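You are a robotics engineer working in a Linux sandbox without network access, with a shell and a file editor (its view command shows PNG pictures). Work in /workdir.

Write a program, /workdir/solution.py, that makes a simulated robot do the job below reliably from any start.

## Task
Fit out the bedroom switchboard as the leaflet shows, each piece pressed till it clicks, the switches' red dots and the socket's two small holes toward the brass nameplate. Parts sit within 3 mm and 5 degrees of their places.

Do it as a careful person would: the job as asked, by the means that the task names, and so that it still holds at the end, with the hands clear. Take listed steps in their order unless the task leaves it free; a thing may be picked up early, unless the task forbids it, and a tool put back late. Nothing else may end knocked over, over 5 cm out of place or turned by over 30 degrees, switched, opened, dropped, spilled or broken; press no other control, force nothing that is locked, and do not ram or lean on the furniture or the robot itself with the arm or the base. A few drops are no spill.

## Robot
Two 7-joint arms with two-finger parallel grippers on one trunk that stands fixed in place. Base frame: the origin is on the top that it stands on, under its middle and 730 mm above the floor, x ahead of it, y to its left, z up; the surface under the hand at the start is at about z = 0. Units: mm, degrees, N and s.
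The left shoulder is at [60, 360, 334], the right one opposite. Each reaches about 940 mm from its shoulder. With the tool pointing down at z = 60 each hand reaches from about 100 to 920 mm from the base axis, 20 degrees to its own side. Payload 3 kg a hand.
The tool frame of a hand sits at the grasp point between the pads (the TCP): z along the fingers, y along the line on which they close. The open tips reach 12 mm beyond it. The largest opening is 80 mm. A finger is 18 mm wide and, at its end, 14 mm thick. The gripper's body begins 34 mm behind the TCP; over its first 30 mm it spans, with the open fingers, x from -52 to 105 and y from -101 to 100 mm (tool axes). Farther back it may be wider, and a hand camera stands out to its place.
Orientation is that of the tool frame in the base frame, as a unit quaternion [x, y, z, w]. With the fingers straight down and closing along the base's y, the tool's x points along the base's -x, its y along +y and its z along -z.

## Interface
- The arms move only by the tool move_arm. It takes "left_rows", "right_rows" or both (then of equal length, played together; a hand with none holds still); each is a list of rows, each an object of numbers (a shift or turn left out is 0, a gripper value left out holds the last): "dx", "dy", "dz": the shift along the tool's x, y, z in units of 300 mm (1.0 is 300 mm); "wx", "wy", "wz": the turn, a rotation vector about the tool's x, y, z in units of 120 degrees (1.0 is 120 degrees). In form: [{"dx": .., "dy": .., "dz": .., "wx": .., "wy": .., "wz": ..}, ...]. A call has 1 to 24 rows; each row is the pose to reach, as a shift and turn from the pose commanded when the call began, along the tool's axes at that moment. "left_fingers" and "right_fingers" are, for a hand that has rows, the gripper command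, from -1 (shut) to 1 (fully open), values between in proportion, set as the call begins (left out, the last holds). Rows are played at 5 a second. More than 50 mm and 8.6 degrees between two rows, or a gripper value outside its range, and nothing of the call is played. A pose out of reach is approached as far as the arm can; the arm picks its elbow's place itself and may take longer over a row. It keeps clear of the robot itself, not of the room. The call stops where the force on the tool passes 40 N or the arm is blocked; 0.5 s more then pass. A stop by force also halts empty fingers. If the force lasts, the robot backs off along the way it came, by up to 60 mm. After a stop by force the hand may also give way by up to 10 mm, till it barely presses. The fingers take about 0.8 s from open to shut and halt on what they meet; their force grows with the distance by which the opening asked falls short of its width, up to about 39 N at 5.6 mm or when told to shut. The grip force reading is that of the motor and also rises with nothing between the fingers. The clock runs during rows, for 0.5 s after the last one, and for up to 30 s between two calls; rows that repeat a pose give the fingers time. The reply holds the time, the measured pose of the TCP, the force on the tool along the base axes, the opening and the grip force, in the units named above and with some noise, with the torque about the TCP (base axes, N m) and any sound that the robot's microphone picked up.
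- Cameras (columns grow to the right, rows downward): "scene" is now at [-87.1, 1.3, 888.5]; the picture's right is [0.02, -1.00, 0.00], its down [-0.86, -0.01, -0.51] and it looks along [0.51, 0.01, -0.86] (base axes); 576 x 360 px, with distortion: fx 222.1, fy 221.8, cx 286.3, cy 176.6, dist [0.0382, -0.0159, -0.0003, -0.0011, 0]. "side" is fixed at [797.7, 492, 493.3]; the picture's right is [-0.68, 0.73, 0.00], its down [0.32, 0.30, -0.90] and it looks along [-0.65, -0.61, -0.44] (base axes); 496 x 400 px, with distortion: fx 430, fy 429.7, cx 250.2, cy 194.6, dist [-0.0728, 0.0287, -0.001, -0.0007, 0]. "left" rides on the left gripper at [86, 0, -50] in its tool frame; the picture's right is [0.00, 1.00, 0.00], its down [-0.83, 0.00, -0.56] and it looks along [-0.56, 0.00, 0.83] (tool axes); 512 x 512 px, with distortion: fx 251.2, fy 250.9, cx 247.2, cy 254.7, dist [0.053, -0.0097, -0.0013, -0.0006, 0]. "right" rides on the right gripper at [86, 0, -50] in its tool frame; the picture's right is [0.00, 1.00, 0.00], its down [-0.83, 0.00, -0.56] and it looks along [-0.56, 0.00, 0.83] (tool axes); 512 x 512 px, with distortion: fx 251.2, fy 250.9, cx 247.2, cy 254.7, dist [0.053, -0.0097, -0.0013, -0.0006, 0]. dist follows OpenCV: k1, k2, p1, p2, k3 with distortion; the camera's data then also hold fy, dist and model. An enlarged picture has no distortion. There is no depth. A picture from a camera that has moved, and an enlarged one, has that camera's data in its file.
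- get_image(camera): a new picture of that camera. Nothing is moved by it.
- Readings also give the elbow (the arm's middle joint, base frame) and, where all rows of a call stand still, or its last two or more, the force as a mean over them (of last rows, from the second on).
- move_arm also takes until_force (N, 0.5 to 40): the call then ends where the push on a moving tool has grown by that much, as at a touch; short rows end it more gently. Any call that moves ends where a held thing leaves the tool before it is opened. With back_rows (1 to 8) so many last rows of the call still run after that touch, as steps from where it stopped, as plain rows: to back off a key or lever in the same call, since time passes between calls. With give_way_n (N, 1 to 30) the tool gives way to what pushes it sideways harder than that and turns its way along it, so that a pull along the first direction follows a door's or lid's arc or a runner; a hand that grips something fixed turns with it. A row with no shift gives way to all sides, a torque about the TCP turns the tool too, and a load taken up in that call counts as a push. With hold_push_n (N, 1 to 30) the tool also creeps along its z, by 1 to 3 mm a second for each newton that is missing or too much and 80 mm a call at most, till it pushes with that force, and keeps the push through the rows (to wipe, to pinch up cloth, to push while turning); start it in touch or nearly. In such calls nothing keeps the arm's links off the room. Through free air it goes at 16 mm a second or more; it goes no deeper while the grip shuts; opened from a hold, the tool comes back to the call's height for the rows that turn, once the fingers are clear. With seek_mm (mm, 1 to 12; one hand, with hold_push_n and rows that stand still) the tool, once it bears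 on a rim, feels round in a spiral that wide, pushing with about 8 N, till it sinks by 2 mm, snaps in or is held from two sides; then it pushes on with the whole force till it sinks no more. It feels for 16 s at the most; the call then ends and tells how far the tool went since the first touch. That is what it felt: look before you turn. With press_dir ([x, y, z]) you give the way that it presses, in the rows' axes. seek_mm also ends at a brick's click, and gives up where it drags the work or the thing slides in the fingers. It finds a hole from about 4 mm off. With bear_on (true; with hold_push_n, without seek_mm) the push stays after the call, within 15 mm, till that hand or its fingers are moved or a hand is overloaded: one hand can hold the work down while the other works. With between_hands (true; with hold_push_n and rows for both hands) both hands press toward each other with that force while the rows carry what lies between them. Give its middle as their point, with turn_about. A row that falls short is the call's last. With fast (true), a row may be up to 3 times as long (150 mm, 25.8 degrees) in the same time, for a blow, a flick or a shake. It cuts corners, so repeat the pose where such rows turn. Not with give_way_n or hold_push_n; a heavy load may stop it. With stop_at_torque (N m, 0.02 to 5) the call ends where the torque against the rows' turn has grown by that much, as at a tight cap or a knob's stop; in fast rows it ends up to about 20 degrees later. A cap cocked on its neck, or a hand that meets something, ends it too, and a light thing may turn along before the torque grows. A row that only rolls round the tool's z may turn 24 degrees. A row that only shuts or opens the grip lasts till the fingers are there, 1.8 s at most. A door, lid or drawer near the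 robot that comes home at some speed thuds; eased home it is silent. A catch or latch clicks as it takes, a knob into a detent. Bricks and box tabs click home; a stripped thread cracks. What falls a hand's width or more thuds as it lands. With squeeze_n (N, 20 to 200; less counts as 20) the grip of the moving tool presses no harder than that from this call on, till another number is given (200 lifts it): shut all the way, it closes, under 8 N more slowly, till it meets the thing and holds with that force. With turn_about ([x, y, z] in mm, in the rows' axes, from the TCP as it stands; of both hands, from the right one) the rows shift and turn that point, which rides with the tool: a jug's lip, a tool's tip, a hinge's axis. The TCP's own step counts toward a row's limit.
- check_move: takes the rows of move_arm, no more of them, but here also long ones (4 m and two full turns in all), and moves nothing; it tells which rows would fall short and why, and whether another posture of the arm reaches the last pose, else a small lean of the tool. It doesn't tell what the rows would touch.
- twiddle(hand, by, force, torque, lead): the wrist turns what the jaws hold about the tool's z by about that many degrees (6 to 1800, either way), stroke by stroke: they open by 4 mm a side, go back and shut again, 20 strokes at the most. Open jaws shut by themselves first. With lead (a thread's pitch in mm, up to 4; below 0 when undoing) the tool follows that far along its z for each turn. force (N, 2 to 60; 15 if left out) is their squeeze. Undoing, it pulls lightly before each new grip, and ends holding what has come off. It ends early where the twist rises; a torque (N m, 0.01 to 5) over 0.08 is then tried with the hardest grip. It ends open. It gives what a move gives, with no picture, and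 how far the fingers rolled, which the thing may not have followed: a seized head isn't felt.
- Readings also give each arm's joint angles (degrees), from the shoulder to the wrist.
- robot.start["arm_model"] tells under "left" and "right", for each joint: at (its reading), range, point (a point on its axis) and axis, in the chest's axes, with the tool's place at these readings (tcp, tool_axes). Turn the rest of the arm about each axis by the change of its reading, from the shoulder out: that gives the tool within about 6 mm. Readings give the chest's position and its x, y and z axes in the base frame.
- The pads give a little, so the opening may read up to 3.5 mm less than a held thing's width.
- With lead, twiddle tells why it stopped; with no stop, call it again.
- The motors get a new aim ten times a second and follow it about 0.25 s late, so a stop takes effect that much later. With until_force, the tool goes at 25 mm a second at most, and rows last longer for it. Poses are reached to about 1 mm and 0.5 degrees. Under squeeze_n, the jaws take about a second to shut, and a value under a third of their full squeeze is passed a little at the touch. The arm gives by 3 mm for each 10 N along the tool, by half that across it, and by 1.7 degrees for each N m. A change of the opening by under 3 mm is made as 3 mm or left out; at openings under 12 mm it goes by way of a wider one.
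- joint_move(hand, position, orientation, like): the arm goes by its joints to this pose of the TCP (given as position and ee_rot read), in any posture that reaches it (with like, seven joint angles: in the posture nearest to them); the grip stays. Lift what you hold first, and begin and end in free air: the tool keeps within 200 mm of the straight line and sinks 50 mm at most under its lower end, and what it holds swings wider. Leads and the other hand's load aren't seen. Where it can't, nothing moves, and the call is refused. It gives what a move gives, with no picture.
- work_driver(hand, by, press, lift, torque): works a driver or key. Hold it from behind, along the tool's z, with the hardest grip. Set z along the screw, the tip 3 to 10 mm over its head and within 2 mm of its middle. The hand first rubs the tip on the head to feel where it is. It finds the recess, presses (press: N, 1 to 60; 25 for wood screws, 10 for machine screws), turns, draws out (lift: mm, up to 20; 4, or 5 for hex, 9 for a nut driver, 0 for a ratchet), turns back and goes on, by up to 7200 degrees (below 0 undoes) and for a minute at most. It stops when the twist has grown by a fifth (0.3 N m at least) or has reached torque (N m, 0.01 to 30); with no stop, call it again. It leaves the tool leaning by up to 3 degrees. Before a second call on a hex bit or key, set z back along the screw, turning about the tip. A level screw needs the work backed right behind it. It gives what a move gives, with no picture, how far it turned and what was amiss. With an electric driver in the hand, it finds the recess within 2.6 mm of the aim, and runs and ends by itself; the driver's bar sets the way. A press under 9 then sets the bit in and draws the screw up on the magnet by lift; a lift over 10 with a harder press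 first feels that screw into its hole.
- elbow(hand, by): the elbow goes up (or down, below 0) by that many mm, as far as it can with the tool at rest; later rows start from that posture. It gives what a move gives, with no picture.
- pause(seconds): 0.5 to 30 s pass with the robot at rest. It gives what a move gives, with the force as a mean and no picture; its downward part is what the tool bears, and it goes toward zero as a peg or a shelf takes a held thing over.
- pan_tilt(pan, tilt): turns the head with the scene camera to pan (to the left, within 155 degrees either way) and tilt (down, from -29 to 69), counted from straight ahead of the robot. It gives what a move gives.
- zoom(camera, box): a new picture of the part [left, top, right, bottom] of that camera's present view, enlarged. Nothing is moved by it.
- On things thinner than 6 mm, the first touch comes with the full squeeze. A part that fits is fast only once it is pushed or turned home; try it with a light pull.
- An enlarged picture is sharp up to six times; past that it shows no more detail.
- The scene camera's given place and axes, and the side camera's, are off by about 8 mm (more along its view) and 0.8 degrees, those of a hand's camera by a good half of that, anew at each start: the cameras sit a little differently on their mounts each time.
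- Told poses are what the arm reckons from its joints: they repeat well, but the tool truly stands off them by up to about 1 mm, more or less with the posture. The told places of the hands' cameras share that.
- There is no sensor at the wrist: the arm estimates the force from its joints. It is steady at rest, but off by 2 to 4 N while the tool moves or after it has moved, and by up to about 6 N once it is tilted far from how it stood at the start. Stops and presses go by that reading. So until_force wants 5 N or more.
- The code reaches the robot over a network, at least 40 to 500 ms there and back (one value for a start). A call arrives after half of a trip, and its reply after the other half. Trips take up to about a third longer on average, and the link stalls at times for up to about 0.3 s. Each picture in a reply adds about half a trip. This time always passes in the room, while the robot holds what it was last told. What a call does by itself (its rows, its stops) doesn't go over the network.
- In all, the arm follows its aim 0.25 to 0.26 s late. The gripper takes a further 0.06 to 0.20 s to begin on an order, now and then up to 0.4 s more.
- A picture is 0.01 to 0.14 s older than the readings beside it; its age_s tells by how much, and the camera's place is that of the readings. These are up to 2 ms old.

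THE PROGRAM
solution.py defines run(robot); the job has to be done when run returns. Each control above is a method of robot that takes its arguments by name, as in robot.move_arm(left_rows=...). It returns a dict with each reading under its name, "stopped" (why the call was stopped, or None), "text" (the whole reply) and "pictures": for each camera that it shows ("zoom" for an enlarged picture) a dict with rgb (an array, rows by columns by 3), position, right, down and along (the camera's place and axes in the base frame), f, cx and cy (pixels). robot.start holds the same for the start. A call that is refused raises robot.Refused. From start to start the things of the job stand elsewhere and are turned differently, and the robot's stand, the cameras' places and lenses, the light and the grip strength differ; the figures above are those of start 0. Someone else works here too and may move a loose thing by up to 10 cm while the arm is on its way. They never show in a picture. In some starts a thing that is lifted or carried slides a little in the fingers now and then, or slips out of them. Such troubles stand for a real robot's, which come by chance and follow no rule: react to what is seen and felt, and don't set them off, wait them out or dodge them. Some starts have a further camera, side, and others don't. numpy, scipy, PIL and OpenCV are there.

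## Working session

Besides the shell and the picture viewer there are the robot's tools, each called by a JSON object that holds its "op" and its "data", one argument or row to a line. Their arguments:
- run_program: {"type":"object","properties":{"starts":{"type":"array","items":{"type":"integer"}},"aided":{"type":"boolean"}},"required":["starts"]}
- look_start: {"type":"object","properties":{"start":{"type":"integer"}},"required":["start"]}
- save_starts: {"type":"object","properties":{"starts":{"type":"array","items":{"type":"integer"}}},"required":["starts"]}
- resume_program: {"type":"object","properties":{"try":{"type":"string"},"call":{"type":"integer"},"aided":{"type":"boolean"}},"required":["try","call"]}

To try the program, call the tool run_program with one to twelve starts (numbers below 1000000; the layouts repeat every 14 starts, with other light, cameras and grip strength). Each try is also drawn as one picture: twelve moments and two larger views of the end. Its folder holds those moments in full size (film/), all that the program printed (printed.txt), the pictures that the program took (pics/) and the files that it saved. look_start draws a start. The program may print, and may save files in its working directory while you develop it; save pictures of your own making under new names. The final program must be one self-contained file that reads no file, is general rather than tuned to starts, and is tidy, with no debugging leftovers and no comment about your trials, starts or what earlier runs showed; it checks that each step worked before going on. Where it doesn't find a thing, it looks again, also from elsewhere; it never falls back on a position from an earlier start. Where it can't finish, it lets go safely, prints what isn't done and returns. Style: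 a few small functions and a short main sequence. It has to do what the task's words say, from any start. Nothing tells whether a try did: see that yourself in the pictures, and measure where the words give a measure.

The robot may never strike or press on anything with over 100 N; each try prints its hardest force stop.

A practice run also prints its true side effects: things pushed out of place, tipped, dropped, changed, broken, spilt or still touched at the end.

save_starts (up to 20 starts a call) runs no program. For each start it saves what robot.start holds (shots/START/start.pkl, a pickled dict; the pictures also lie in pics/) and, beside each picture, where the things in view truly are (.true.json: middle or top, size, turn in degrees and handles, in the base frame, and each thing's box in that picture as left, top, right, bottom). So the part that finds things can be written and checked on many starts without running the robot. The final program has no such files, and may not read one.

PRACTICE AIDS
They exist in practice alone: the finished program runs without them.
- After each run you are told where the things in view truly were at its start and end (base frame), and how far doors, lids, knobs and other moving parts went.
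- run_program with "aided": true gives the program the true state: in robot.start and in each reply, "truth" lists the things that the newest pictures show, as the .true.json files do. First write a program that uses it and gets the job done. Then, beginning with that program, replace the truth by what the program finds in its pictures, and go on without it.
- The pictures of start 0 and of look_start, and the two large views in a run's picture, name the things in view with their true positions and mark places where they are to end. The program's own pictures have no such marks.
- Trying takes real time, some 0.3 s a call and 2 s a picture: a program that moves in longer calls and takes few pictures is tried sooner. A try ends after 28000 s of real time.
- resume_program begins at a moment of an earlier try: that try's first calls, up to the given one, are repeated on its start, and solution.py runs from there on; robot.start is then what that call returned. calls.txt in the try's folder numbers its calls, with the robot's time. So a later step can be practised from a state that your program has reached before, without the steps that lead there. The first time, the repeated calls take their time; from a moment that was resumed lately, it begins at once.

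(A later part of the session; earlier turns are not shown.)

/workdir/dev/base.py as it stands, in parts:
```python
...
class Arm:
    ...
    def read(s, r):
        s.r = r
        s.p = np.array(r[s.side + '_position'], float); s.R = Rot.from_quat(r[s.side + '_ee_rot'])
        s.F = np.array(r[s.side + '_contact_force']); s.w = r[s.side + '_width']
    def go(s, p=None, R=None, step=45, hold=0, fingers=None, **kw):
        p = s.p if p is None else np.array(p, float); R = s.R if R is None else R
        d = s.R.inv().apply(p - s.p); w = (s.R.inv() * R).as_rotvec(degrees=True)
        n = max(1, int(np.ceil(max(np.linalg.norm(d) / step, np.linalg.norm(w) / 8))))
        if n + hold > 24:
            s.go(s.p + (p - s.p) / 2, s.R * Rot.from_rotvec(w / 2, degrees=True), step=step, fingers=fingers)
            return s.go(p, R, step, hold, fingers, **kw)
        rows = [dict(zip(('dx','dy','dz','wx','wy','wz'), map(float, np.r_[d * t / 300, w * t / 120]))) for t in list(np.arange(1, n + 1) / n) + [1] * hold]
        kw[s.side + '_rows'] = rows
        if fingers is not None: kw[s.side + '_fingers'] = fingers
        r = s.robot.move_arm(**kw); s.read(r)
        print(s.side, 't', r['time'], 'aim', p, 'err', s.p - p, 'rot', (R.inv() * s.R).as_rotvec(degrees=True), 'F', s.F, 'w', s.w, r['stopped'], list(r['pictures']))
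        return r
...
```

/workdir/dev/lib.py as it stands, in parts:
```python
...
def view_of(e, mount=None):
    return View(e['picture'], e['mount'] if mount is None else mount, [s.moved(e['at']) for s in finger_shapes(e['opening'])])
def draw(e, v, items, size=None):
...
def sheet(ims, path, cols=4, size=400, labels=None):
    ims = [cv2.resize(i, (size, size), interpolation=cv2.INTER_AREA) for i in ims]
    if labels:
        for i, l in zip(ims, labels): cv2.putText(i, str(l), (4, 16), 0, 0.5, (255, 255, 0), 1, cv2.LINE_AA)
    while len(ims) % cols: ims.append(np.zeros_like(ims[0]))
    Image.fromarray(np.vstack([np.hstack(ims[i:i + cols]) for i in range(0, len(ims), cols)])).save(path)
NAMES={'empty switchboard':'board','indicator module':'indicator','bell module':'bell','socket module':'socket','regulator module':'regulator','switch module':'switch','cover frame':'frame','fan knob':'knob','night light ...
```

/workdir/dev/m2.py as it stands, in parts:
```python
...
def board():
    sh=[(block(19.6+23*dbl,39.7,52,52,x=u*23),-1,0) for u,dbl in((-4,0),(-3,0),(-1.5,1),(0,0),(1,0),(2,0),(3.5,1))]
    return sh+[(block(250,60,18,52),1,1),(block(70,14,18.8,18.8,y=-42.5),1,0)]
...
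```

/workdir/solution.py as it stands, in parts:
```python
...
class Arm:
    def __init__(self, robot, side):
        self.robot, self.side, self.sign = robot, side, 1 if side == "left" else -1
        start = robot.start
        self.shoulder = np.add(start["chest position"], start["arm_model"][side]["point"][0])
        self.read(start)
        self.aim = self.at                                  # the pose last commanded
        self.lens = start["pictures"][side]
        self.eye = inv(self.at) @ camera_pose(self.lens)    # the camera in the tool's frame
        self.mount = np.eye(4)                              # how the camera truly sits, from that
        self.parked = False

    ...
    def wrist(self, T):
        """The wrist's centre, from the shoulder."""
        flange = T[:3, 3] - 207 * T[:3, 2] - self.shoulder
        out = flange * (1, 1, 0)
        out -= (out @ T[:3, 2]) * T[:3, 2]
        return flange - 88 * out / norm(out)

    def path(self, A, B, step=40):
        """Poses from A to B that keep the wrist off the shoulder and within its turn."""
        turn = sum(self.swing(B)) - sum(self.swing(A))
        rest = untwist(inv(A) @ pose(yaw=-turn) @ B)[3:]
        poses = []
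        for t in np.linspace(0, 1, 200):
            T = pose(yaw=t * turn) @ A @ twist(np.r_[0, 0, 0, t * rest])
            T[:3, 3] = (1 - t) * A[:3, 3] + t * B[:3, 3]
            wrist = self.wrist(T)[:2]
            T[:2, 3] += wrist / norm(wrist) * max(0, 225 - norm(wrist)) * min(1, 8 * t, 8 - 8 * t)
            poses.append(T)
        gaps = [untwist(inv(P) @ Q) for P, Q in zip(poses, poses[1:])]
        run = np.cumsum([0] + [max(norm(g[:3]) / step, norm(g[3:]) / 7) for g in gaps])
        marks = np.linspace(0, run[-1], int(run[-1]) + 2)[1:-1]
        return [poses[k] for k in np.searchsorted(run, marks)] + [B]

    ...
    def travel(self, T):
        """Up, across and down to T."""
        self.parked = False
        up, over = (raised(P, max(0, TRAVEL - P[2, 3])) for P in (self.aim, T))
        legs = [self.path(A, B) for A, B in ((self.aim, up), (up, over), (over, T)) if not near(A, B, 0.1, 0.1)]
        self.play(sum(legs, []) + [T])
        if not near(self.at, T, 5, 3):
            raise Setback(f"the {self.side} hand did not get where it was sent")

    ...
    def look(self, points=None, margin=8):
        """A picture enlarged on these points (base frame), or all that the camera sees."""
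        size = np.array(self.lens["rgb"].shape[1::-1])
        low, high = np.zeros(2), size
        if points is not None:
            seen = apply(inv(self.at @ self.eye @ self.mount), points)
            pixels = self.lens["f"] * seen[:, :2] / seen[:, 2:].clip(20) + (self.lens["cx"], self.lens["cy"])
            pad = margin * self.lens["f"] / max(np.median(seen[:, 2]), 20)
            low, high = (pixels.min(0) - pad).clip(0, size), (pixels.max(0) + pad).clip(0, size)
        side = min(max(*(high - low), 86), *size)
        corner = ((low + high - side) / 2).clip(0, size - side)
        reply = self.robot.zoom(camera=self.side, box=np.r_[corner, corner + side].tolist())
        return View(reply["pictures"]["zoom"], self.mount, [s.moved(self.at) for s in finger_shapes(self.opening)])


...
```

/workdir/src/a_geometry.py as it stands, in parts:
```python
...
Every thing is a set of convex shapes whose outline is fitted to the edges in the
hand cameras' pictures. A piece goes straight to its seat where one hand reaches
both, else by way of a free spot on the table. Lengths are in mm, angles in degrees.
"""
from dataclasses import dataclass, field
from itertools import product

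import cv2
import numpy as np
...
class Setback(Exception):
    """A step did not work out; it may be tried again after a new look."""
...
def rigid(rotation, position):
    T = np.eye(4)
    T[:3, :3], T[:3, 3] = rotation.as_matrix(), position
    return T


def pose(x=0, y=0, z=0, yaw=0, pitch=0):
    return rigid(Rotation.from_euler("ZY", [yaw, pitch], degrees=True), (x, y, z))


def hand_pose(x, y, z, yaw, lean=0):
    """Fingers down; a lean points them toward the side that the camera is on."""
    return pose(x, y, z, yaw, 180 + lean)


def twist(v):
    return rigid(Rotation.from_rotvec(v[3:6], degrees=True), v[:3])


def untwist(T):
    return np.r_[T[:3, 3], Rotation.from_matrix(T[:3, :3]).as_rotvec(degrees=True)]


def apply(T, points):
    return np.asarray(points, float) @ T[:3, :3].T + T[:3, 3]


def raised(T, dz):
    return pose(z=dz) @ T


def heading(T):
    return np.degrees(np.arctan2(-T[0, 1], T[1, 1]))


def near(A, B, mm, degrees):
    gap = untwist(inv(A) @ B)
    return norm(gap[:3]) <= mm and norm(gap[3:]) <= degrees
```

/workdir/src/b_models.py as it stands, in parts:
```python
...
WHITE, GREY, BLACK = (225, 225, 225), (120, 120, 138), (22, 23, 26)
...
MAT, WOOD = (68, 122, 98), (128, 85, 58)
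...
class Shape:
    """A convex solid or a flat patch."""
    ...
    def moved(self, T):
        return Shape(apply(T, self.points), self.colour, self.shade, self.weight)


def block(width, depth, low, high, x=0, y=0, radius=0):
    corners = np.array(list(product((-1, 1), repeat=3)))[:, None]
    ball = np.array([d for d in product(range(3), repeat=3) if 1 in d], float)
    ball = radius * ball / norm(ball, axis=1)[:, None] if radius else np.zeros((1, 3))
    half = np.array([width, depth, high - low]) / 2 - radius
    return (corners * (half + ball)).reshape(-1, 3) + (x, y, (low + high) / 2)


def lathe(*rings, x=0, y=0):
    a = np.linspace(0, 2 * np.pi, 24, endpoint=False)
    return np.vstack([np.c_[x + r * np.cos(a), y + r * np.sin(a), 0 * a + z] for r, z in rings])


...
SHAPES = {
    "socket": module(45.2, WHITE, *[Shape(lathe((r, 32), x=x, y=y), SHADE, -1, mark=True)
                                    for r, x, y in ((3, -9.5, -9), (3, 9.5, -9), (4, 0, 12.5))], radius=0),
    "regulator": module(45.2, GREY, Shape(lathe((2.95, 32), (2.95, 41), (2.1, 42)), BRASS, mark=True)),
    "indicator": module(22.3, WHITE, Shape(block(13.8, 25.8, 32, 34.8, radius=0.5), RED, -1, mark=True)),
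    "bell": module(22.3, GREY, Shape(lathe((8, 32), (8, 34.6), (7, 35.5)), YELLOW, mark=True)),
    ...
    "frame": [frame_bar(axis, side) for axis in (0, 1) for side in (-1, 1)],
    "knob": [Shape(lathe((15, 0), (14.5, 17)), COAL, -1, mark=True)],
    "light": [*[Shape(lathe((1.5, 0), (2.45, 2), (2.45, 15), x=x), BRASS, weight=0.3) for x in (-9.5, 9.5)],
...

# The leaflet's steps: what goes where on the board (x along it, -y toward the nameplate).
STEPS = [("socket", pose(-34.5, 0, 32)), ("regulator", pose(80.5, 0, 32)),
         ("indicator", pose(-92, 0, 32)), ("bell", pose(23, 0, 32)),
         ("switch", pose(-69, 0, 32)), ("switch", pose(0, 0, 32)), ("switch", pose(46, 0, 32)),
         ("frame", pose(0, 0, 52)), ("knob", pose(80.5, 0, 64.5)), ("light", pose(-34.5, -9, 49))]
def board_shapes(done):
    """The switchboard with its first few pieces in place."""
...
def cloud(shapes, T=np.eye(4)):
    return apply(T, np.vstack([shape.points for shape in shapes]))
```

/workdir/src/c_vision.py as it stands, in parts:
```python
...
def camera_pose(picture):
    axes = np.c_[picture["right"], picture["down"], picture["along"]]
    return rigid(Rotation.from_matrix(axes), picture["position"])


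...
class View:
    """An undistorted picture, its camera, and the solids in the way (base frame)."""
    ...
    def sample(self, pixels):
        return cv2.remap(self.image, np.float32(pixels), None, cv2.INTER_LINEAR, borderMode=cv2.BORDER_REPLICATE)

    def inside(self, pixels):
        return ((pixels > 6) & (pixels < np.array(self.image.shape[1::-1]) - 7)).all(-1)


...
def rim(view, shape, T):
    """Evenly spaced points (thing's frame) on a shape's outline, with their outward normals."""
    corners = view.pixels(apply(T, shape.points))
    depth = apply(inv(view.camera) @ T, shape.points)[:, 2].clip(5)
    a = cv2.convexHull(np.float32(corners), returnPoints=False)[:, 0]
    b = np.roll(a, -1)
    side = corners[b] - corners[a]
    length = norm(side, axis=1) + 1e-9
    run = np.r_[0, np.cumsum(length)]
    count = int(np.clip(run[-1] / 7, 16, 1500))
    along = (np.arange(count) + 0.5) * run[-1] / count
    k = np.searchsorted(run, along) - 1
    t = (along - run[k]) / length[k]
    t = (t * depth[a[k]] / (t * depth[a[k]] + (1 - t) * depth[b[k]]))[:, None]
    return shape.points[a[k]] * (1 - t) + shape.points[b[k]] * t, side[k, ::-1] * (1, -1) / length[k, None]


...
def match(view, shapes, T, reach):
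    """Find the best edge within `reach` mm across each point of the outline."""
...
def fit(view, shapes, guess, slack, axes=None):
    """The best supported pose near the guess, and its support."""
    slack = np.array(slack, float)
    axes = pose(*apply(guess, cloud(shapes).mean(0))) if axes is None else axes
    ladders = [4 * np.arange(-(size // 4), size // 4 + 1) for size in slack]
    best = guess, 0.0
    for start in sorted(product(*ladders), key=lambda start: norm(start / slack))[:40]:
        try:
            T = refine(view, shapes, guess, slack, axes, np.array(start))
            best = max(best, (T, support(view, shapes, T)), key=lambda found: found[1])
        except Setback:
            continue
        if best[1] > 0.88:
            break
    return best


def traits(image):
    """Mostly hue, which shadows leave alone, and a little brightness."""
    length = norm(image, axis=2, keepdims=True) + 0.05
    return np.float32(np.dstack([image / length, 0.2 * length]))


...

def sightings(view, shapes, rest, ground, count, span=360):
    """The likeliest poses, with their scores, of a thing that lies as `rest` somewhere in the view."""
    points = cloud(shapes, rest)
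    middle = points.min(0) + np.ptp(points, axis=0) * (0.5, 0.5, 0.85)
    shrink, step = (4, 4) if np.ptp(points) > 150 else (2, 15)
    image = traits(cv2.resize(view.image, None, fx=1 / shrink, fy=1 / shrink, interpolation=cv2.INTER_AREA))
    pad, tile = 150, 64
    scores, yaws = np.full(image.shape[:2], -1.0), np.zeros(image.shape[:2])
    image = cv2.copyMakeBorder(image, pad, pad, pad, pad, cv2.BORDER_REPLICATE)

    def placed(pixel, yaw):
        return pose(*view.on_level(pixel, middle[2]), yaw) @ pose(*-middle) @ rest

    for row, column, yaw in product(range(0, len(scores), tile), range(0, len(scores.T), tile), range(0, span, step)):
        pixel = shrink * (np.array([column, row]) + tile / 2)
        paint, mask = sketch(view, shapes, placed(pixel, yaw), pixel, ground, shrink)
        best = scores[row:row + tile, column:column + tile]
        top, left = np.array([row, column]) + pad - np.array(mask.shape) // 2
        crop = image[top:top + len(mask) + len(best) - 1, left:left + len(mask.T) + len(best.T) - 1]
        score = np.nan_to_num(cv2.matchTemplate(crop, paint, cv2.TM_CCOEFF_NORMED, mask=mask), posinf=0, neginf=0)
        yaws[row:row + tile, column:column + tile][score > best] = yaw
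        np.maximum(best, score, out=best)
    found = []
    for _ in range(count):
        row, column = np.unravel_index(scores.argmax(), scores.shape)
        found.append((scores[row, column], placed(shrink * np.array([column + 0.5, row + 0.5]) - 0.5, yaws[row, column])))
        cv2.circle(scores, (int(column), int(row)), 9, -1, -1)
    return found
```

```bash
cd /workdir && python3 - <<'EOF'
s=open('src/a_geometry.py').read()
s=s.replace("from dataclasses import dataclass, field\nfrom itertools import product\n","from dataclasses import dataclass\nfrom heapq import heappop, heappush\nfrom itertools import count, product\n")
open('src/a_geometry.py','w').write(s)
s=open('src/b_models.py').read()
s=s.replace("lathe((15, 0), (14.5, 17))","lathe((14.9, 0), (14.9, 14), (10, 17))")
s=s.replace('''# The leaflet's steps''','''ALIKE = {"socket": (0, 90, 180, 270), "regulator": (0, 90), "switch": (0, 180)}   # turns easily mistaken
SAME = {"socket": (0,), "switch": (0,), "knob": range(0, 360, 30)}                # turns that fit (else 0, 180)
STAND = {"frame": 8, "light": 3}                                                  # how high their holders lift them

# The leaflet's steps''')
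open('src/b_models.py','w').write(s)
s=open('src/c_vision.py').read()
s=s.replace("ladders = [4 * np.arange(-(size // 4), size // 4 + 1) for size in slack]","ladders = [5 * np.arange(-(size // 5), size // 5 + 1) for size in slack]").replace("[:40]:","[:49]:")
s=s.replace("def sightings(view, shapes, rest, ground, count, span=360):","def sightings(view, shapes, rest, ground, number, span):").replace("for _ in range(count):","for _ in range(number):")
s=s.replace("    count = int(np.clip(run[-1] / 7, 16, 1500))\n    along = (np.arange(count) + 0.5) * run[-1] / count","    number = int(np.clip(run[-1] / 7, 16, 1500))\n    along = (np.arange(number) + 0.5) * run[-1] / number")
s=s.replace('''def traits(''','''def best_fit(view, shapes, guess, turns, slack):
    return max((fit(view, shapes, guess @ pose(yaw=turn), slack) for turn in turns), key=lambda found: found[1])


def traits(''')
open('src/c_vision.py','w').write(s)
EOF
cat > src/d_arm.py <<'EOF'
# ---------------------------------------------------------------- the arms

TRAVEL = 135        # height of the grasp point on its way across the table


def finger_shapes(opening):
    tips = [block(18, 14, -11, 12, y=side * (opening / 2 + 7.5)) for side in (-1, 1)]
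    roots = [np.vstack([block(19, 11, -11, -11, y=side * (opening / 2 + 9)),
                        block(22, 22, -45, -45, y=side * (opening / 2 + 20))]) for side in (-1, 1)]
    return [Shape(points, BLACK) for points in tips + roots]


class Arm:
    def __init__(self, robot, side):
        self.robot, self.side, self.sign = robot, side, 1 if side == "left" else -1
        start = robot.start
        self.shoulder = np.add(start["chest position"], start["arm_model"][side]["point"][0])
        self.read(start)
        self.aim = self.at                                  # the pose last commanded
        self.lens = start["pictures"][side]
        self.eye = inv(self.at) @ camera_pose(self.lens)    # the camera in the tool's frame
        self.mount = np.eye(4)                              # how the camera truly sits, from that
        self.parked = False
        self.clicked = False

    def read(self, reply):
        self.at = rigid(Rotation.from_quat(reply[self.side + "_ee_rot"]), reply[self.side + "_position"])
        self.opening = reply[self.side + "_width"]
        self.force = np.array(reply[self.side + "_contact_force"])

    def play(self, poses, opening=None, **options):
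        """Pass through these poses; True if nothing stopped the hand."""
        if opening is not None:
            options[self.side + "_fingers"] = float(np.clip(opening / 40 - 1, -1, 1))
        self.parked = False
        for k in range(0, len(poses), 24):
            steps = [untwist(inv(self.aim) @ T) / np.repeat([300, 120], 3) for T in poses[k:k + 24]]
            rows = [dict(zip(("dx", "dy", "dz", "wx", "wy", "wz"), step.tolist())) for step in steps]
            reply = self.robot.move_arm(**{self.side + "_rows": rows}, **options)
            self.read(reply)
            self.clicked |= any(sound in str(reply.get("heard")) for sound in ("snap", "click"))
            self.aim = self.at if reply["stopped"] else poses[k:k + 24][-1]
            if reply["stopped"]:
                return False
        return True

    def swing(self, T):
        """The hand's heading from its arm's direction, within what the wrist can turn, and that direction."""
        out = T[:2, 3] - self.shoulder[:2]
        bearing = np.degrees(np.arctan2(out[1], out[0]))
        low = -226 if self.sign > 0 else -134
        return (heading(T) - bearing - low) % 360 + low, bearing

    def wrist(self, T):
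        """The wrist's centre, from the shoulder."""
        flange = T[:3, 3] - 207 * T[:3, 2] - self.shoulder
        out = flange * (1, 1, 0)
        out -= (out @ T[:3, 2]) * T[:3, 2]
        return flange - 88 * out / norm(out)

    def reaches(self, T):
        wrist = self.wrist(T)
        return norm(wrist[:2]) > 222 and norm(wrist) < 690 and -190 < self.sign * self.swing(T)[0] < 100

    def path(self, A, B, step=40):
        """Poses from A to B that keep the wrist off the shoulder and within its turn."""
        turn = sum(self.swing(B)) - sum(self.swing(A))
        rest = untwist(inv(A) @ pose(yaw=-turn) @ B)[3:]
        poses = []
        for t in np.linspace(0, 1, 100):
            T = pose(yaw=t * turn) @ A @ twist(np.r_[0, 0, 0, t * rest])
            T[:3, 3] = (1 - t) * A[:3, 3] + t * B[:3, 3]
            if not near(A, B, 200, 5) or norm((B - A)[:2, 3]) > 20:
                wrist = self.wrist(T)[:2]
                T[:2, 3] += wrist / norm(wrist) * max(0, 225 - norm(wrist)) * min(1, 8 * t, 8 - 8 * t)
            poses.append(T)
        gaps = [untwist(inv(P) @ Q) for P, Q in zip(poses, poses[1:])]
        run = np.cumsum([0] + [max(norm(g[:3]) / step, norm(g[3:]) / 6) for g in gaps])
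        marks = np.linspace(0, run[-1], int(run[-1]) + 2)[1:-1]
        return [poses[k] for k in np.searchsorted(run, marks)] + [B]

    def travel(self, T, opening=None):
        """Up, across and down to T."""
        up, over = (raised(P, max(0, TRAVEL - P[2, 3])) for P in (self.aim, T))
        legs = [self.path(A, B) for A, B in ((self.aim, up), (up, over), (over, T)) if not near(A, B, 0.1, 0.1)]
        if not self.play(sum(legs, []) + [T], opening) or not near(self.at, T, 5, 3):
            raise Setback(f"the {self.side} hand did not get where it was sent")

    def feel(self, T, force=8, step=5):
        """Go straight to T, gently; False if the hand met something on the way."""
        return self.play(self.path(self.aim, T, step), until_force=force)

    def settle(self, T):
        """Bring the hand to a pose close by, as exactly as it goes."""
        for _ in range(3):
            if near(self.at, T, 0.4, 0.25):
                break
            self.play(self.path(self.aim, T @ inv(self.at) @ self.aim, 4) + [T @ inv(self.at) @ self.aim])

    def park(self):
        if not self.parked:
            self.travel(hand_pose(self.shoulder[0] + 200, self.shoulder[1] + self.sign * 330, 260, self.sign * 30))
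            self.parked = True

    def grip(self, opening):
        self.play([self.aim] * 5, opening)

    def look(self, points=None, margin=8):
        """A picture enlarged on these points (base frame), or all that the camera sees."""
        size = np.array(self.lens["rgb"].shape[1::-1])
        low, high = np.zeros(2), size
        if points is not None:
            seen = apply(inv(self.at @ self.eye @ self.mount), points)
            pixels = self.lens["f"] * seen[:, :2] / seen[:, 2:].clip(20) + (self.lens["cx"], self.lens["cy"])
            pad = margin * self.lens["f"] / max(np.median(seen[:, 2]), 20)
            low, high = (pixels.min(0) - pad).clip(0, size), (pixels.max(0) + pad).clip(0, size)
        side = min(max(*(high - low), 86), *size)
        corner = ((low + high - side) / 2).clip(0, size - side)
        reply = self.robot.zoom(camera=self.side, box=np.r_[corner, corner + side].tolist())
        return View(reply["pictures"]["zoom"], self.mount, [s.moved(self.at) for s in finger_shapes(self.opening)])


EOF
cat > src/e_plan.py <<'EOF'
# ---------------------------------------------------------------- planning

CELL = 2            # the table is mapped in square cells, rows along y and columns along x
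PLAN = np.dstack(np.meshgrid(np.arange(-100, 800, CELL), np.arange(-800, 800, CELL)))


def cells(points):
    return np.int32(np.round((points[:, :2] - PLAN[0, 0]) / CELL)).clip(0, np.array(PLAN.shape[1::-1]) - 1)


def under(heights, points):
    return heights[tuple(cells(points).T[::-1])]


def ground_seen(view):
    """Heights of the trays (green, 8 mm thick) and of the leaflet (white, leaning back) in a view."""
    pixels = view.pixels(np.dstack([PLAN, np.full(PLAN.shape[:2], 4)]))
    red, green, blue = (view.sample(pixels) * view.inside(pixels)[..., None]).transpose(2, 0, 1)
    heights = np.zeros(PLAN.shape[:2], np.float32)
    for blob in blobs(green > 1.12 * red, 5):
        cv2.fillConvexPoly(heights, cv2.convexHull(blob), 8)
    for blob in blobs((blue > 0.86 * red) & (green < 1.05 * red) & (PLAN[..., 0] > 420) & (heights == 0), 21):
        x, y, width, length = cv2.boundingRect(blob)
        if length * CELL > 150:
            heights[y:y + length, x:] = 1.5 * CELL * np.arange(len(heights.T) - x) + 15
    return heights


def blobs(mask, thinnest):
    mask = cv2.morphologyEx(np.uint8(mask), cv2.MORPH_CLOSE, np.ones((3, 3)))
    mask = cv2.morphologyEx(mask, cv2.MORPH_OPEN, np.ones((thinnest, thinnest)))
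    outlines = cv2.findContours(mask, cv2.RETR_EXTERNAL, cv2.CHAIN_APPROX_SIMPLE)[0]
    return [blob for blob in outlines if cv2.contourArea(blob) * CELL ** 2 > 3000]


def relief(heights, shapes, T):
    """The map of heights with one more thing on it."""
    for shape in shapes:
        points, patch = apply(T, shape.points), np.zeros_like(heights)
        cv2.fillConvexPoly(patch, cv2.convexHull(cells(points)), points[:, 2].max())
        heights = np.maximum(heights, patch)
    return heights


def lattice(*spans, pitch=5):
    return np.array(list(product(*(np.linspace(a, b, int((b - a) / pitch) + 2) for a, b in spans))))


FINGER = np.vstack([lattice((-9, 9), (0, 14), (-11, 12)), lattice((-11, 11), (4, 26), (-34, -11))])
BODY = np.vstack([lattice((-32, 32), (-101, 101), (-34, -34)), lattice((-32, 32), (-101, 101), (-100, -40), pitch=12),
                  lattice((-52, 105), (-22, 22), (-34, -34)), lattice((-52, 105), (-22, 22), (-75, -40), pitch=12),
                  lattice((-55, 55), (-55, 55), (-260, -110), pitch=25)])

# How a piece is held: its grip's middle, how low the finger tips may be at the seat, the width for each heading.
WIDE, NARROW = {0: 45, 90: 45, 180: 45, 270: 45}, {0: 45, 90: 22.3, 180: 45, 270: 22.3}
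HANDLES = {"socket": (26, 22, WIDE), "regulator": (26, 22, WIDE), "indicator": (26, 22, NARROW),
           "bell": (26, 22, NARROW), "switch": (26, 22, NARROW), "frame": (4.5, 1.8, {0: 60, 180: 60}),
           "knob": (8, 2.5, dict.fromkeys(range(0, 360, 30), 29.7)), "light": (26, 24, {90: 36.2, 270: 36.2})}
SPARE = 14          # how much wider than a piece the fingers open


@dataclass(eq=False)
class Grip:
    arm: Arm
    tool: np.ndarray        # the tool's pose in the piece's frame
    width: float
    cost: float
    seating: float          # the further cost of seating the piece with it; None where that can't be


@dataclass(eq=False)
class Place:
    pose: np.ndarray
    cost: float = 0
    is_seat: bool = False


def grips(kind, arms):
    middle, floor, widths = HANDLES[kind]
    found = []
    for arm, yaw, lean, x in product(arms, widths, np.arange(-180, 180, 7.5), (0, -25, 25, -50, 50)):
        if x and kind != "frame":
            continue
        frame = hand_pose(x, 0, middle, yaw, lean)
        cost = abs(x) / 20 + (widths[yaw] < 25)
        found.append(Grip(arm, frame @ pose(z=-4), widths[yaw], cost, None))
        if abs(lean) < 56:
            back = 12 + (floor - middle + 9 * abs(np.sin(np.radians(lean)))) / np.cos(np.radians(lean))
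            seating = None if kind == "switch" and abs(lean) > 15 else (lean / 15) ** 2
            found.append(Grip(arm, frame @ pose(z=-back), widths[yaw], cost + 0.3, seating))
    return found


def workable(grip, place, shapes, heights, arms):
    """Can the hand hold the piece at that place and open there, touching nothing else?"""
    tool = place.pose @ grip.tool
    if not grip.arm.reaches(tool):
        return False
    finger = FINGER + (0, (grip.width + SPARE) / 2, 0)
    fingers, body = apply(tool, np.vstack([finger, finger * (1, -1, 1)])), apply(tool, BODY)
    if (fingers[:, 2] < under(heights, fingers) + 1).any() or (body[:, 2] < under(heights, body) + 5).any():
        return False
    for arm in arms:
        if norm(body[:, :2] - arm.shoulder[:2], axis=1).min() < (92 if arm is grip.arm else 125):
            return False
    own = apply(inv(place.pose), body)
    return not any((own @ s.planes[:, :3].T + s.planes[:, 3] < 2).all(1).any() for s in shapes if s.planes is not None)


def route(start, choices, places, shapes, heights, arms):
    """The cheapest chain of place, grip, place, ... from the start to a seat, and its cost."""
    order, reached = count(), set()
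    queue = [(0, next(order), [Place(start)])]
    while queue:
        cost, _, chain = heappop(queue)
        last = chain[-1]
        pair = chain[-2:] if isinstance(last, Place) else chain[:-3:-1]
        if last in reached or len(chain) > 1 and not workable(*pair, shapes, heights, arms):
            continue
        reached.add(last)
        if isinstance(last, Place) and last.is_seat:
            return cost, chain
        for step in choices if isinstance(last, Place) else places:
            grip, place = (step, last) if isinstance(last, Place) else (last, step)
            upright = -place.pose[2, :3] @ grip.tool[:3, 2]
            level = abs(place.pose[2, :3] @ grip.tool[:3, 1]) < 0.2
            if step not in reached and level and upright > 0.53 and not (place.is_seat and grip.seating is None):
                extra = step.cost + 10 * (1 - upright) + (grip.seating if place.is_seat else 0)
                heappush(queue, (cost + extra, next(order), chain + [step]))
    return np.inf, None


EOF
cat > src/f_job.py <<'EOF'
# ---------------------------------------------------------------- the job

@dataclass(eq=False)
class Piece:
    kind: str
    pose: np.ndarray


@dataclass
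class Load:
    """What a hand holds."""
    kind: str
    grip: Grip
    pose: np.ndarray        # the piece in the tool's frame

    def tool_for(self, T):
        return T @ inv(self.pose)

    def where(self):
        return self.grip.arm.at @ self.pose


class Job:
    def __init__(self, robot):
        self.arms = [Arm(robot, "left"), Arm(robot, "right")]
        self.grips = {kind: grips(kind, self.arms) for kind in SHAPES}
        self.ground = np.zeros(PLAN.shape[:2], np.float32)
        self.board = None       # the switchboard's pose
        self.loose = []         # the pieces that have been found and not yet fitted
        self.done = 0           # how many of STEPS are done
        self.load = None

    def use(self, arm):
        for other in self.arms:
            if other is not arm:
                other.park()
        return arm

    # ------------------------------------------------------------ finding things

    def lookout(self, x, y, arm=None):
        arm = self.use(arm or self.arms[int(y < -100)])
        arm.travel(hand_pose(x, y, 250, 0, 20), 80)
        return arm, arm.look()

    def find_board(self, arm=None):
        shapes = board_shapes(self.done)
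        for x, y in ((370, -30), (340, 110), (340, -170), (430, -30)):
            arm, view = self.lookout(x, y, arm)
            guesses = [T for _, T in sightings(view, shapes, pose(), WOOD, 3, 180)]
            T, _ = max((best_fit(view, shapes, T, (0, 180), (6, 6, 4, 1, 1, 2)) for T in guesses), key=lambda f: f[1])
            T, sure = best_fit(arm.look(cloud(shapes, T)), shapes, T, (0, 180), (4, 4, 4, 1, 1, 2))
            if sure > 0.7:
                self.board = pose(*T[:2, 3], 0, heading(T))
                return view
        raise Setback("the switchboard was not found")

    def calibrate(self, arm):
        """Work out how the hand's camera sits from views of the board with the hand turned."""
        shapes, seen = board_shapes(self.done), []

        def misfit(x):
            T = pose(x[6], x[7], 0, x[8])
            gaps = [m.weight * m.gaps(view, T, view.told @ twist(x[:6])) for view, m in seen]
            return np.concatenate(gaps + [0.1 * x[:3], 0.5 * x[3:6]])

        x = np.r_[np.zeros(6), self.board[:2, 3], heading(self.board)]
        self.use(arm)
        for ahead, z, yaw, lean in ((130, 200, 0, 20), (70, 160, 55, 0), (50, 150, 115, 0), (50, 150, 180, 0)):
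            arm.travel(hand_pose(self.board[0, 3] + ahead, self.board[1, 3], z, -arm.sign * yaw, lean), 80)
            view = arm.look(cloud(shapes, self.board), 15)
            T, sure = fit(view, shapes, self.board, (15, 15, 4, 1, 1, 2))
            if sure > 0.8:
                seen.append((view, match(view, shapes, T, 1)))
                x = least_squares(misfit, x, loss="soft_l1", f_scale=0.3).x
                arm.mount, self.board = twist(x[:6]), pose(x[6], x[7], 0, x[8])
        if len(seen) < 3 or np.median(abs(misfit(x))) > 0.25:
            arm.mount = np.eye(4)
            raise Setback(f"the {arm.side} camera could not be calibrated")

    def missing(self, kind):
        return sum(k == kind for k, _ in STEPS[self.done:]) - sum(piece.kind == kind for piece in self.loose)

    def is_taken(self, T):
        taken = [piece.pose for piece in self.loose if piece.kind != "frame"]
        taken += [self.board @ seat for _, seat in STEPS[:self.done]]
        return any(norm((T - other)[:2, 3]) < 15 for other in taken)

    def search(self, arm, view, kind, rest, ground):
        shapes, turns = SHAPES[kind], ALIKE.get(kind, (0,))
        for score, T in sightings(view, shapes, rest, ground, self.missing(kind) + 3, 180):
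            if score < 0.35 or not self.missing(kind) or self.is_taken(T):
                continue
            T, sure = best_fit(view, shapes, T, turns, (3, 3, 3, 1, 1, 6))
            if sure > 0.5:
                T, sure = best_fit(arm.look(cloud(shapes, T), 12), shapes, T, turns, (3, 3, 3, 1, 1, 4))
                if sure > 0.66:
                    self.loose.append(Piece(kind, T))

    def survey(self):
        """Find the board and every piece that is still to be fitted."""
        self.loose = []
        self.ground = ground_seen(self.find_board(self.arms[0]))
        for on_trays, lookouts in ((True, ((370, 290), (380, -360))),
                                   (False, ((370, -30), (370, 290), (380, -360), (420, 480), (420, -520)))):
            for x, y in lookouts:
                if not on_trays and not any(self.missing(kind) for kind in SHAPES):
                    return
                arm, view = self.lookout(x, y)
                self.ground = np.maximum(self.ground, ground_seen(view))
                for kind in SHAPES:
                    if self.missing(kind):
                        self.search(arm, view, kind, pose(z=8 + STAND.get(kind, 0)), MAT)
                    if self.missing(kind) and not on_trays:
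                        self.search(arm, view, kind, pose(), WOOD)

    # ------------------------------------------------------------ choosing a move

    def heights(self, without=None):
        heights = relief(self.ground, board_shapes(self.done), self.board)
        for piece in self.loose:
            if piece is not without:
                heights = relief(heights, SHAPES[piece.kind], piece.pose)
        return cv2.dilate(heights, np.ones((3, 3)))

    def spots(self, kind, heights):
        """Free, flat places in front of the board where a piece may be set down."""
        found = []
        points = cloud(SHAPES[kind])
        footprint = lattice(*zip(points.min(0)[:2] - 12, points.max(0)[:2] + 12), (0, 0))
        for x, y, turn in product((310, 345, 380), range(-240, 300, 60), (0, 90, 180, 270)):
            T = pose(x, y, 0, heading(self.board) + turn)
            below = under(heights, apply(T, footprint))
            if np.ptp(below) == 0 and below[0] <= 8 and kind != "light":
                found.append(Place(raised(T, below[0]), 7 + abs(x - 345) / 70 + abs(y - self.board[1, 3]) / 200))
        return found

    def next_move(self):
        """The piece to take, the grip, and the place to bring it to."""
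        kind, seat = STEPS[self.done]
        seats = [Place(self.board @ seat @ pose(yaw=turn), 0, True) for turn in SAME.get(kind, (0, 180))]
        options = []
        for piece in self.loose:
            if piece.kind == kind:
                heights = self.heights(piece)
                places = seats + self.spots(kind, heights)
                options.append((*route(piece.pose, self.grips[kind], places, SHAPES[kind], heights, self.arms), piece))
        _, chain, piece = min(options, key=lambda option: option[0], default=(0, None, None))
        if chain is None:
            raise Setback(f"no {kind} was found within reach")
        return piece, chain[1], chain[2]

    # ------------------------------------------------------------ handling

    def pick(self, piece, grip):
        """Take the piece up; False if it lies so differently that the move has to be planned anew."""
        arm, shapes, planned = self.use(grip.arm), SHAPES[piece.kind], piece.pose
        arm.travel(raised(piece.pose @ grip.tool, 65), grip.width + SPARE)
        for height, slack in ((65, (6, 6, 4, 0.5, 0.5, 4)), (7, (2, 2, 3, 0.5, 0.5, 2))):
            if height < 65 and not arm.feel(raised(piece.pose @ grip.tool, height)):
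                raise Setback(f"the hand met something on its way down to the {piece.kind}")
            view = arm.look(cloud(shapes, piece.pose), 12)
            piece.pose, sure = best_fit(view, shapes, piece.pose, ALIKE.get(piece.kind, (0,)), slack)
            if sure < 0.6:
                raise Setback(f"the {piece.kind} is not where it was")
            if not near(piece.pose, planned, 15, 15):
                return False
        if not arm.feel(piece.pose @ grip.tool):
            raise Setback(f"the hand met something beside the {piece.kind}")
        self.load = Load(piece.kind, grip, inv(arm.at) @ piece.pose)
        arm.grip(0)
        self.load.pose = inv(arm.at) @ piece.pose
        self.loose.remove(piece)
        self.check_load(arm.look(cloud(shapes, piece.pose), 10), (1, 2, 1, 1, 0.5, 2))
        return True

    def check_load(self, view, slack=(1, 0.3, 1, 0.3, 1, 0.3)):
        """See how the piece sits in the fingers now."""
        load, arm = self.load, self.load.grip.arm
        if abs(arm.opening + 1 - load.grip.width) > 4:
            raise Setback(f"the {load.kind} is not between the fingers")
        T, sure = fit(view, SHAPES[load.kind], load.where(), slack, arm.at)
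        if sure < 0.8:
            slid, surer = fit(view, SHAPES[load.kind], load.where(), (10, 0.5, 10, 0.5, 10, 0.5), arm.at)
            if surer > sure + 0.1:
                T, sure = slid, surer
        if sure < 0.5:
            raise Setback(f"the {load.kind} does not sit in the fingers as it should")
        load.pose = inv(arm.at) @ T

    def release(self):
        arm = self.load.grip.arm
        arm.grip(max(arm.opening, self.load.grip.width) + SPARE)
        self.load = None
        arm.play(arm.path(arm.aim, raised(arm.aim, 45), 12))

    def set_down(self, T):
        load, arm = self.load, self.load.grip.arm
        arm.travel(load.tool_for(raised(T, 20)))
        self.check_load(arm.look(cloud(SHAPES[load.kind], load.where()), 10))
        if arm.feel(load.tool_for(raised(T, 4))):
            arm.feel(load.tool_for(raised(T, -4)), 6, 1.5)
        self.loose.append(Piece(load.kind, T))
        self.release()

    def line_up(self, seat, slack):
        """One picture of the held piece and the board below it; gives the seat's pose."""
        load, arm, shapes = self.load, self.load.grip.arm, board_shapes(self.done)
        held = SHAPES[load.kind]
        view = arm.look(np.vstack([cloud(held, load.where()), cloud(held, self.board @ seat)]), 22)
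        self.check_load(view)
        view.blockers += [shape.moved(load.where()) for shape in held]
        T, sure = fit(view, shapes, self.board, slack, self.board @ seat)
        if sure < 0.6:
            raise Setback("the switchboard is not where it was")
        self.board = T
        return T @ seat

    def insert(self, T):
        load, arm = self.load, self.load.grip.arm
        seat = inv(self.board) @ T
        entry = ENTRY.get(load.kind, 20)
        arm.travel(load.tool_for(raised(T, 90 - T[2, 3])))
        T = self.line_up(seat, (5, 5, 2, 0.3, 0.3, 1.5))
        for _ in range(4):
            arm.play(arm.path(arm.aim, load.tool_for(raised(T, max(entry + 5, load.where()[2, 3] - T[2, 3]))), 5))
            arm.feel(load.tool_for(raised(T, entry + 4)))
            T = self.line_up(seat, (2, 2, 1, 0.3, 0.3, 1))
            arm.settle(load.tool_for(raised(T, entry + 2)))
            arm.clicked = False
            arm.feel(raised(arm.aim, -entry - 2), 9, 2.5)
            if load.where()[2, 3] - T[2, 3] < min(entry - 4, 9):
                return self.press(T)
        raise Setback(f"the {load.kind} would not go in")

    def press(self, T):
        load, arm = self.load, self.load.grip.arm
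        for depth in np.arange(2, 14, 2):
            pushed = arm.play(arm.path(arm.aim, raised(arm.aim, T[2, 3] - depth - (arm.aim @ load.pose)[2, 3]), 2))
            print('   press', depth, round(load.where()[2, 3] - T[2, 3], 1), arm.force, arm.clicked)
            if not pushed or arm.clicked or arm.force[2] > 34:
                break
        arm.play([raised(arm.aim, max(0, (arm.at - arm.aim)[2, 3]))])
        self.release()
        if not arm.clicked:
            raise Setback(f"the {load.kind} did not click")
        self.done += 1

    def let_go(self):
        """Set down whatever a hand still holds."""
        if self.load is None:
            return
        load, arm = self.load, self.load.grip.arm
        if arm.opening > 5:
            heights = self.heights()
            places = [place for place in self.spots(load.kind, heights)
                      if workable(load.grip, place, SHAPES[load.kind], heights, self.arms)]
            if places:
                arm.travel(load.tool_for(raised(min(places, key=lambda place: place.cost).pose, 25)))
            arm.feel(raised(arm.aim, -arm.aim[2, 3]), 6, 3)
        self.release()


ENTRY = {"frame": 12, "knob": 10, "light": 15}


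def run(robot):
    job = Job(robot)
    for arm in job.arms:
        arm.play(arm.path(arm.aim, raised(arm.aim, 50)))
    job.find_board()
    for arm in job.arms[::-1]:
        job.calibrate(arm)
    setbacks, lost = 0, True
    while job.done < len(STEPS) and setbacks < 4:
        try:
            if lost:
                job.survey()
                lost = False
            piece, grip, place = job.next_move()
            if job.pick(piece, grip):
                (job.insert if place.is_seat else job.set_down)(place.pose)
        except Setback as setback:
            print(f"Setback: {setback}.")
            setbacks, lost = setbacks + 1, True
            job.let_go()
    for arm in job.arms:
        arm.park()
    print("Done:", job.done)
EOF
cat > dev/plan_test.py <<'EOF'
exec(open('/workdir/dev/lib.py').read())
import json
class R: pass
for s in (eval(sys.argv[1]) if len(sys.argv)>1 else range(14)):
    r=R(); r.start=pickle.load(open(f'shots/{s}/start.pkl','rb')); job=Job(r)
    things={}
    for f in glob.glob(f'shots/{s}/pics/*.true.json'):
        d=json.load(open(f)); d=d if isinstance(d,list) else d.get('things',d)
        for t in d: things[t['name'],tuple(t['centre'])]=t
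    for t in things.values():
        T=pose(*t['centre'][:2],t['foot_top_z'][0],t['yaw']); k=NAMES.get(t['name'])
        if k=='board': job.board=T
        elif k: job.loose.append(Piece(k,T))
        elif t['name'] in('module board','cover board'): job.ground=relief(job.ground,[Shape(block(*t['size'][:2],0,8),MAT)],T)
    line=f'{s} n={len(job.loose)}:'; t0=time.time()
    while job.done<10:
        try: piece,grip,place=job.next_move()
        except Setback as e:
            line+=f' FAIL({e})'; job.loose=[p for p in job.loose if p.kind!=STEPS[job.done][0]]; job.done+=1; continue
        W=piece.pose@grip.tool; lean=np.degrees(np.arcsin(W[2,0]))
        line+=f" {piece.kind[:3]}{'' if place.is_seat else '~'}:{grip.arm.side[0].upper()}{'n' if grip.width<25 else ''}{heading(W):.0f}/{lean:.0f}"+(f"x{grip.tool[0,3]:.0f}" if piece.kind=='frame' else '')+f">{heading(place.pose@grip.tool):.0f}"
        if place.is_seat: job.loose.remove(piece); job.done+=1
        else: piece.pose=place.pose
    print(line,f'{time.time()-t0:.0f}s',flush=True)
EOF
time python3 dev/plan_test.py
```

```text
0 n=10: soc:R-0/-0>-1 reg:L-90/-0>-91 ind:L-90/-0>-91 bel~:R90/-0>89 bel:L-91/-0>-91 swi:L-90/-0>-91 swi~:R90/-0>-1 swi:L-1/-0>-91 swi~:Rn-180/-15>179 swi:L-91/-0>-91 fra:L4/-0x-0>-91 kno:R-26/30>59 lig:R4/-0>-1 2s
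1 n=10: soc:R95/-0>77 reg:R5/-0>-13 ind:L-85/7>-103 bel~:Rn-175/-30>167 bel:L-103/-0>-103 swi:L-85/-0>-103 swi~:Rn-175/-15>77 swi:L-13/-0>-103 swi~:Ln5/45>-13 swi:L-103/-0>-103 fra:L11/-0x-0>-103 kno:L-169/-0>-133 lig:L11/-0>-13 2s
2 n=10: soc:R-2/-0>-9 reg:R-2/-0>-9 ind:R88/-0>81 bel~:Rn178/-30>171 bel:L-99/-0>-99 swi:L-92/-0>-99 swi~:Rn178/-15>81 swi:L-9/-0>-99 swi~:Ln-2/45>-9 swi:L-99/-0>-99 fra:L-3/-0x-0>-99 kno:L-33/-0>111 lig:R-3/-0>-9 2s
3 n=10: soc:R1/-0>11 reg:L-89/7>-79 ind:L-89/-0>-79 bel~:R91/-0>-169 bel:L11/-0>-79 swi:L-89/-0>-79 swi:L-89/15>101 swi~:Rn-179/-23>101 swi:L-169/-0>-79 fra:L8/-0x-0>-79 kno:R-22/22>71 lig:R8/-0>11 2s
4 n=10: soc:R-0/-0>-1 reg:L0/7>-1 ind:L-90/-0>-91 bel~:Rn-180/-7>179 bel:L-91/-0>-91 swi:L-90/-0>-91 swi~:R90/-0>-1 swi:L-1/-0>-91 swi~:Rn-180/-30>179 swi:L-91/-0>-91 fra:L-2/-0x-0>-91 kno:R-32/30>59 lig:R-2/-0>-1 2s
5 n=10: soc:R4/-0>-0 reg:L-86/7>-90 ind:L-86/-0>-90 bel~:R94/-0>90 bel:L-90/-0>-90 swi:L-86/-0>-90 swi~:R94/-0>0 swi:L0/-0>-90 swi~:Ln4/45>0 swi:L-90/-0>-90 fra:L-8/-0x-0>-90 kno:R-38/30>60 lig:R-8/-0>-0 3s
6 n=10: soc:R99/7>100 reg:L-81/-0>-80 ind:L-81/-0>-80 bel:L-81/22>-80 swi:L-81/-0>-80 swi:L-81/7>100 swi~:R99/-30>-170 swi:L-170/-0>100 fra:R8/22x5>100 kno:R-52/30>70 lig:R8/-7>-170 1s
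7 n=10: soc:R-0/-0>9 reg:L-90/-0>-81 ind:L-90/-0>-81 bel~:R90/-0>99 bel:L-81/-0>-81 swi:L-90/-0>-81 swi:L-90/15>99 swi~:Rn-180/-15>-171 swi:L-81/-0>-81 fra:L-5/-0x-0>-81 kno:R-5/30>69 lig:R-5/-0>9 2s
8 n=10: soc:R-1/-0>1 reg:L-91/15>-89 ind:L-91/-0>-89 bel~:Rn179/-15>-179 bel:L-89/-0>-89 swi:L-91/-0>-89 swi~:R89/-0>1 swi:L1/-0>-89 swi~:Rn179/-30>-179 swi:L-89/-0>-89 fra:L-15/-0x-0>-89 kno:R-15/30>61 lig:R-15/-0>1 2s
9 n=10: soc:R-0/-0>-3 reg:L-90/-0>-93 ind:L-90/-0>-93 bel~:R90/-0>87 bel:L-93/-0>-93 swi:L-90/-0>-93 swi~:R90/-0>-3 swi:L-3/-0>-93 swi~:Rn-180/-15>177 swi:L-93/-0>-93 fra:L2/-0x-0>-93 kno:R-28/30>57 lig:R2/-0>-3 2s
10 n=10: soc:R-172/-0>179 reg:R98/7>89 ind:R98/-0>89 bel~:Ln8/45>-1 bel:L-91/-0>-91 swi:L-82/-0>-91 swi~:R98/-0>179 swi:L179/-0>-91 swi~:Ln8/52>-1 swi:L-91/-0>-91 fra:L-8/-0x-0>-91 kno:L172/-0>-121 lig:R-8/-0>-1 2s
11 n=10: soc:R-4/-0>-2 reg:L-4/15>-2 ind:L-94/-0>-92 bel~:Rn176/-15>88 bel:L178/-0>-92 swi:L-94/-0>-92 swi~:R86/-0>-2 swi:L-2/-0>-92 swi~:Rn176/-30>88 swi:L178/-0>-92 fra:L9/-0x-0>-92 kno:R-51/30>58 lig:R9/-0>-2 2s
12 n=10: soc:R-2/-0>-5 reg:R-2/-0>-5 ind:R88/-0>85 bel~:Rn178/-30>175 bel:L-95/-0>-95 swi:L-92/-0>-95 swi~:Rn178/-7>85 swi:R175/-0>85 swi~:Ln-2/45>-5 swi:L-95/-0>-95 fra:L-6/-0x-0>-95 kno:L-156/-7>-125 lig:L-6/-0>-5 2s
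13 n=10: soc:R94/-0>79 reg:R4/-0>-11 ind:L-86/7>-101 bel~:Rn-176/-30>169 bel:L-101/-0>-101 swi:L-86/-0>-101 swi~:Rn-176/-15>79 swi:R169/-0>79 swi~:Ln4/45>-11 swi:L-101/-0>-101 fra:L1/-0x-0>-101 kno:L-179/-0>-131 lig:L1/-0>-11 2s
real	0m29.727s
user	0m49.824s
sys	0m7.442s
```

```bash
cd /workdir && wc -l src/*.py && cat > dev/rec.py <<'EOF'


# ---- recorder (development only)
import pickle as _pk, traceback as _tb, time as _time
np.set_printoptions(precision=1, suppress=True, linewidth=200)
LOG, TRUTH, NOW, TRACE = [], [None], [0, 0], []
def note(*a): TRACE.append(f'[{NOW[0]} t{NOW[1]:.0f}] ' + ' '.join(str(x) for x in a))
_print = print
def print(*a):
    note(*a)
    if not str(a[0]).startswith('   '): _print(f'[{NOW[0]}]', *a)
_view_init, _look, _fit = View.__init__, Arm.look, fit
def _init(self, picture, mount, blockers):
    _view_init(self, picture, mount, blockers); self.picture = picture
View.__init__ = _init
def _rec_look(self, *a, **k):
    v = _look(self, *a, **k); v.n = len(LOG)
    pic = dict(v.picture); pic['jpg'] = cv2.imencode('.jpg', pic.pop('rgb'), [1, 97])[1]
    LOG.append(dict(picture=pic, mount=self.mount, at=self.at, opening=self.opening, side=self.side, fits=[], truth=TRUTH[0], call=NOW[0],
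                    why='/'.join(f.name for f in _tb.extract_stack()[-3:-1])))
    return v
Arm.look = _rec_look
def _name(shapes): return next((k for k, s in SHAPES.items() if s is shapes), f'board{JOB[0].done}')
def fit(view, shapes, guess, slack, axes=None):
    T, sure = _fit(view, shapes, guess, slack, axes)
    e = LOG[view.n]
    e['fits'].append(dict(name=_name(shapes), guess=guess, T=T, sure=sure, slack=slack, axes=axes, blockers=[s.points for s in view.blockers[4:]]))
    if 'search' not in e['why'] and 'lookout' not in e['why']:
        A = pose(*guess[:3, 3]) if axes is None else axes
        note(f"  v{view.n} {e['why']} {_name(shapes)} sure {sure:.2f} moved", untwist(inv(A) @ T @ inv(guess) @ A), 'at', T[:3, 3], f'{heading(T):.1f}')
    return T, sure
JOB = [None]
_job_init, _next = Job.__init__, Job.next_move
def _ji(self, robot): JOB[0] = self; _job_init(self, robot)
Job.__init__ = _ji
def _nm(self):
    piece, grip, place = out = _next(self); W = piece.pose @ grip.tool
    note('MOVE', piece.kind, piece.pose[:3, 3], grip.arm.side, f'w{grip.width} yaw {heading(W):.0f} lean {np.degrees(np.arcsin(W[2, 0])):.0f} ->',
         'seat' if place.is_seat else place.pose[:3, 3], f'{heading(place.pose @ grip.tool):.0f}')
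    return out
Job.next_move = _nm
class Spy:
    def __init__(s, r): s.r, s.start, s.Refused = r, r.start, r.Refused
    def __getattr__(s, name):
        def call(**k):
            out = getattr(s.r, name)(**k); NOW[0] += 1; NOW[1] = out.get('time', NOW[1])
            if 'truth' in out: TRUTH[0] = out['truth']
            if out.get('stopped') or 'heard' in out:
                side = 'left' if 'left_rows' in k else 'right'
                note('    stopped:', (out.get('stopped') or '')[:150], '| heard:', out.get('heard'), out[side + '_position'], out[side + '_contact_force'], out[side + '_width'])
            return out
        return call
_run = run
def run(robot):
    t0 = _time.time()
    try: _run(Spy(robot))
    except Exception: print(_tb.format_exc()[-700:])
    finally:
        print(f'views {len(LOG)} sim {NOW[1]:.0f}s real {_time.time() - t0:.0f}s cpu {_time.process_time():.0f}s')
        _pk.dump(LOG, open('log.pkl', 'wb')); open('trace.txt', 'w').write('\n'.join(TRACE) + '\n')
EOF
cat >> dev/lib.py <<'EOF'
_load=load
def load(run):
    L=_load(run)
    for e in L:
        if 'jpg' in e['picture']: e['picture']['rgb']=cv2.imdecode(e['picture']['jpg'],1)
    return L
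def shapes_of(name): return board_shapes(int(name[5:])) if name.startswith('board') else SHAPES[name]
EOF
cat > dev/show.py <<'EOF'
exec(open('/workdir/dev/lib.py').read())
L=load(sys.argv[1]); idx=eval(sys.argv[2]); cols=int(sys.argv[3]) if len(sys.argv)>3 else 4; size=int(sys.argv[4]) if len(sys.argv)>4 else 400
ims=[];lab=[]
for i in idx:
    e=L[i]; best={}
    for f in e['fits']:
        if f['sure']>=best.get(f['name'],{'sure':-1})['sure']: best[f['name']]=f
    im=e['picture']['rgb']
    for f in best.values():
        v=view_of(e); v.blockers+=[Shape(p,BLACK) for p in f['blockers']]
        im=draw(dict(picture=dict(rgb=im)),v,[(shapes_of(f['name']),f['T'])])
    ims.append(im); lab.append(f"{i} {e['why'].split('/')[-1]} "+' '.join(f"{k[:6]} {f['sure']:.2f}" for k,f in best.items()))
sheet(ims,'/workdir/pics/a.png',cols,size,lab)
EOF
cat > dev/build.sh <<'EOF'
#!/bin/sh
cd /workdir
if [ "$1" = final ]; then cat src/[a-z]_*.py > solution.py; else cat src/[a-z]_*.py $1 dev/rec.py > solution.py; fi
python3 -c "import ast;ast.parse(open('solution.py').read())" && wc -l solution.py
EOF
chmod +x dev/build.sh && dev/build.sh
```

```text
   64 src/a_geometry.py
   95 src/b_models.py
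  225 src/c_vision.py
  122 src/d_arm.py
  132 src/e_plan.py
  289 src/f_job.py
  927 total
987 solution.py
```

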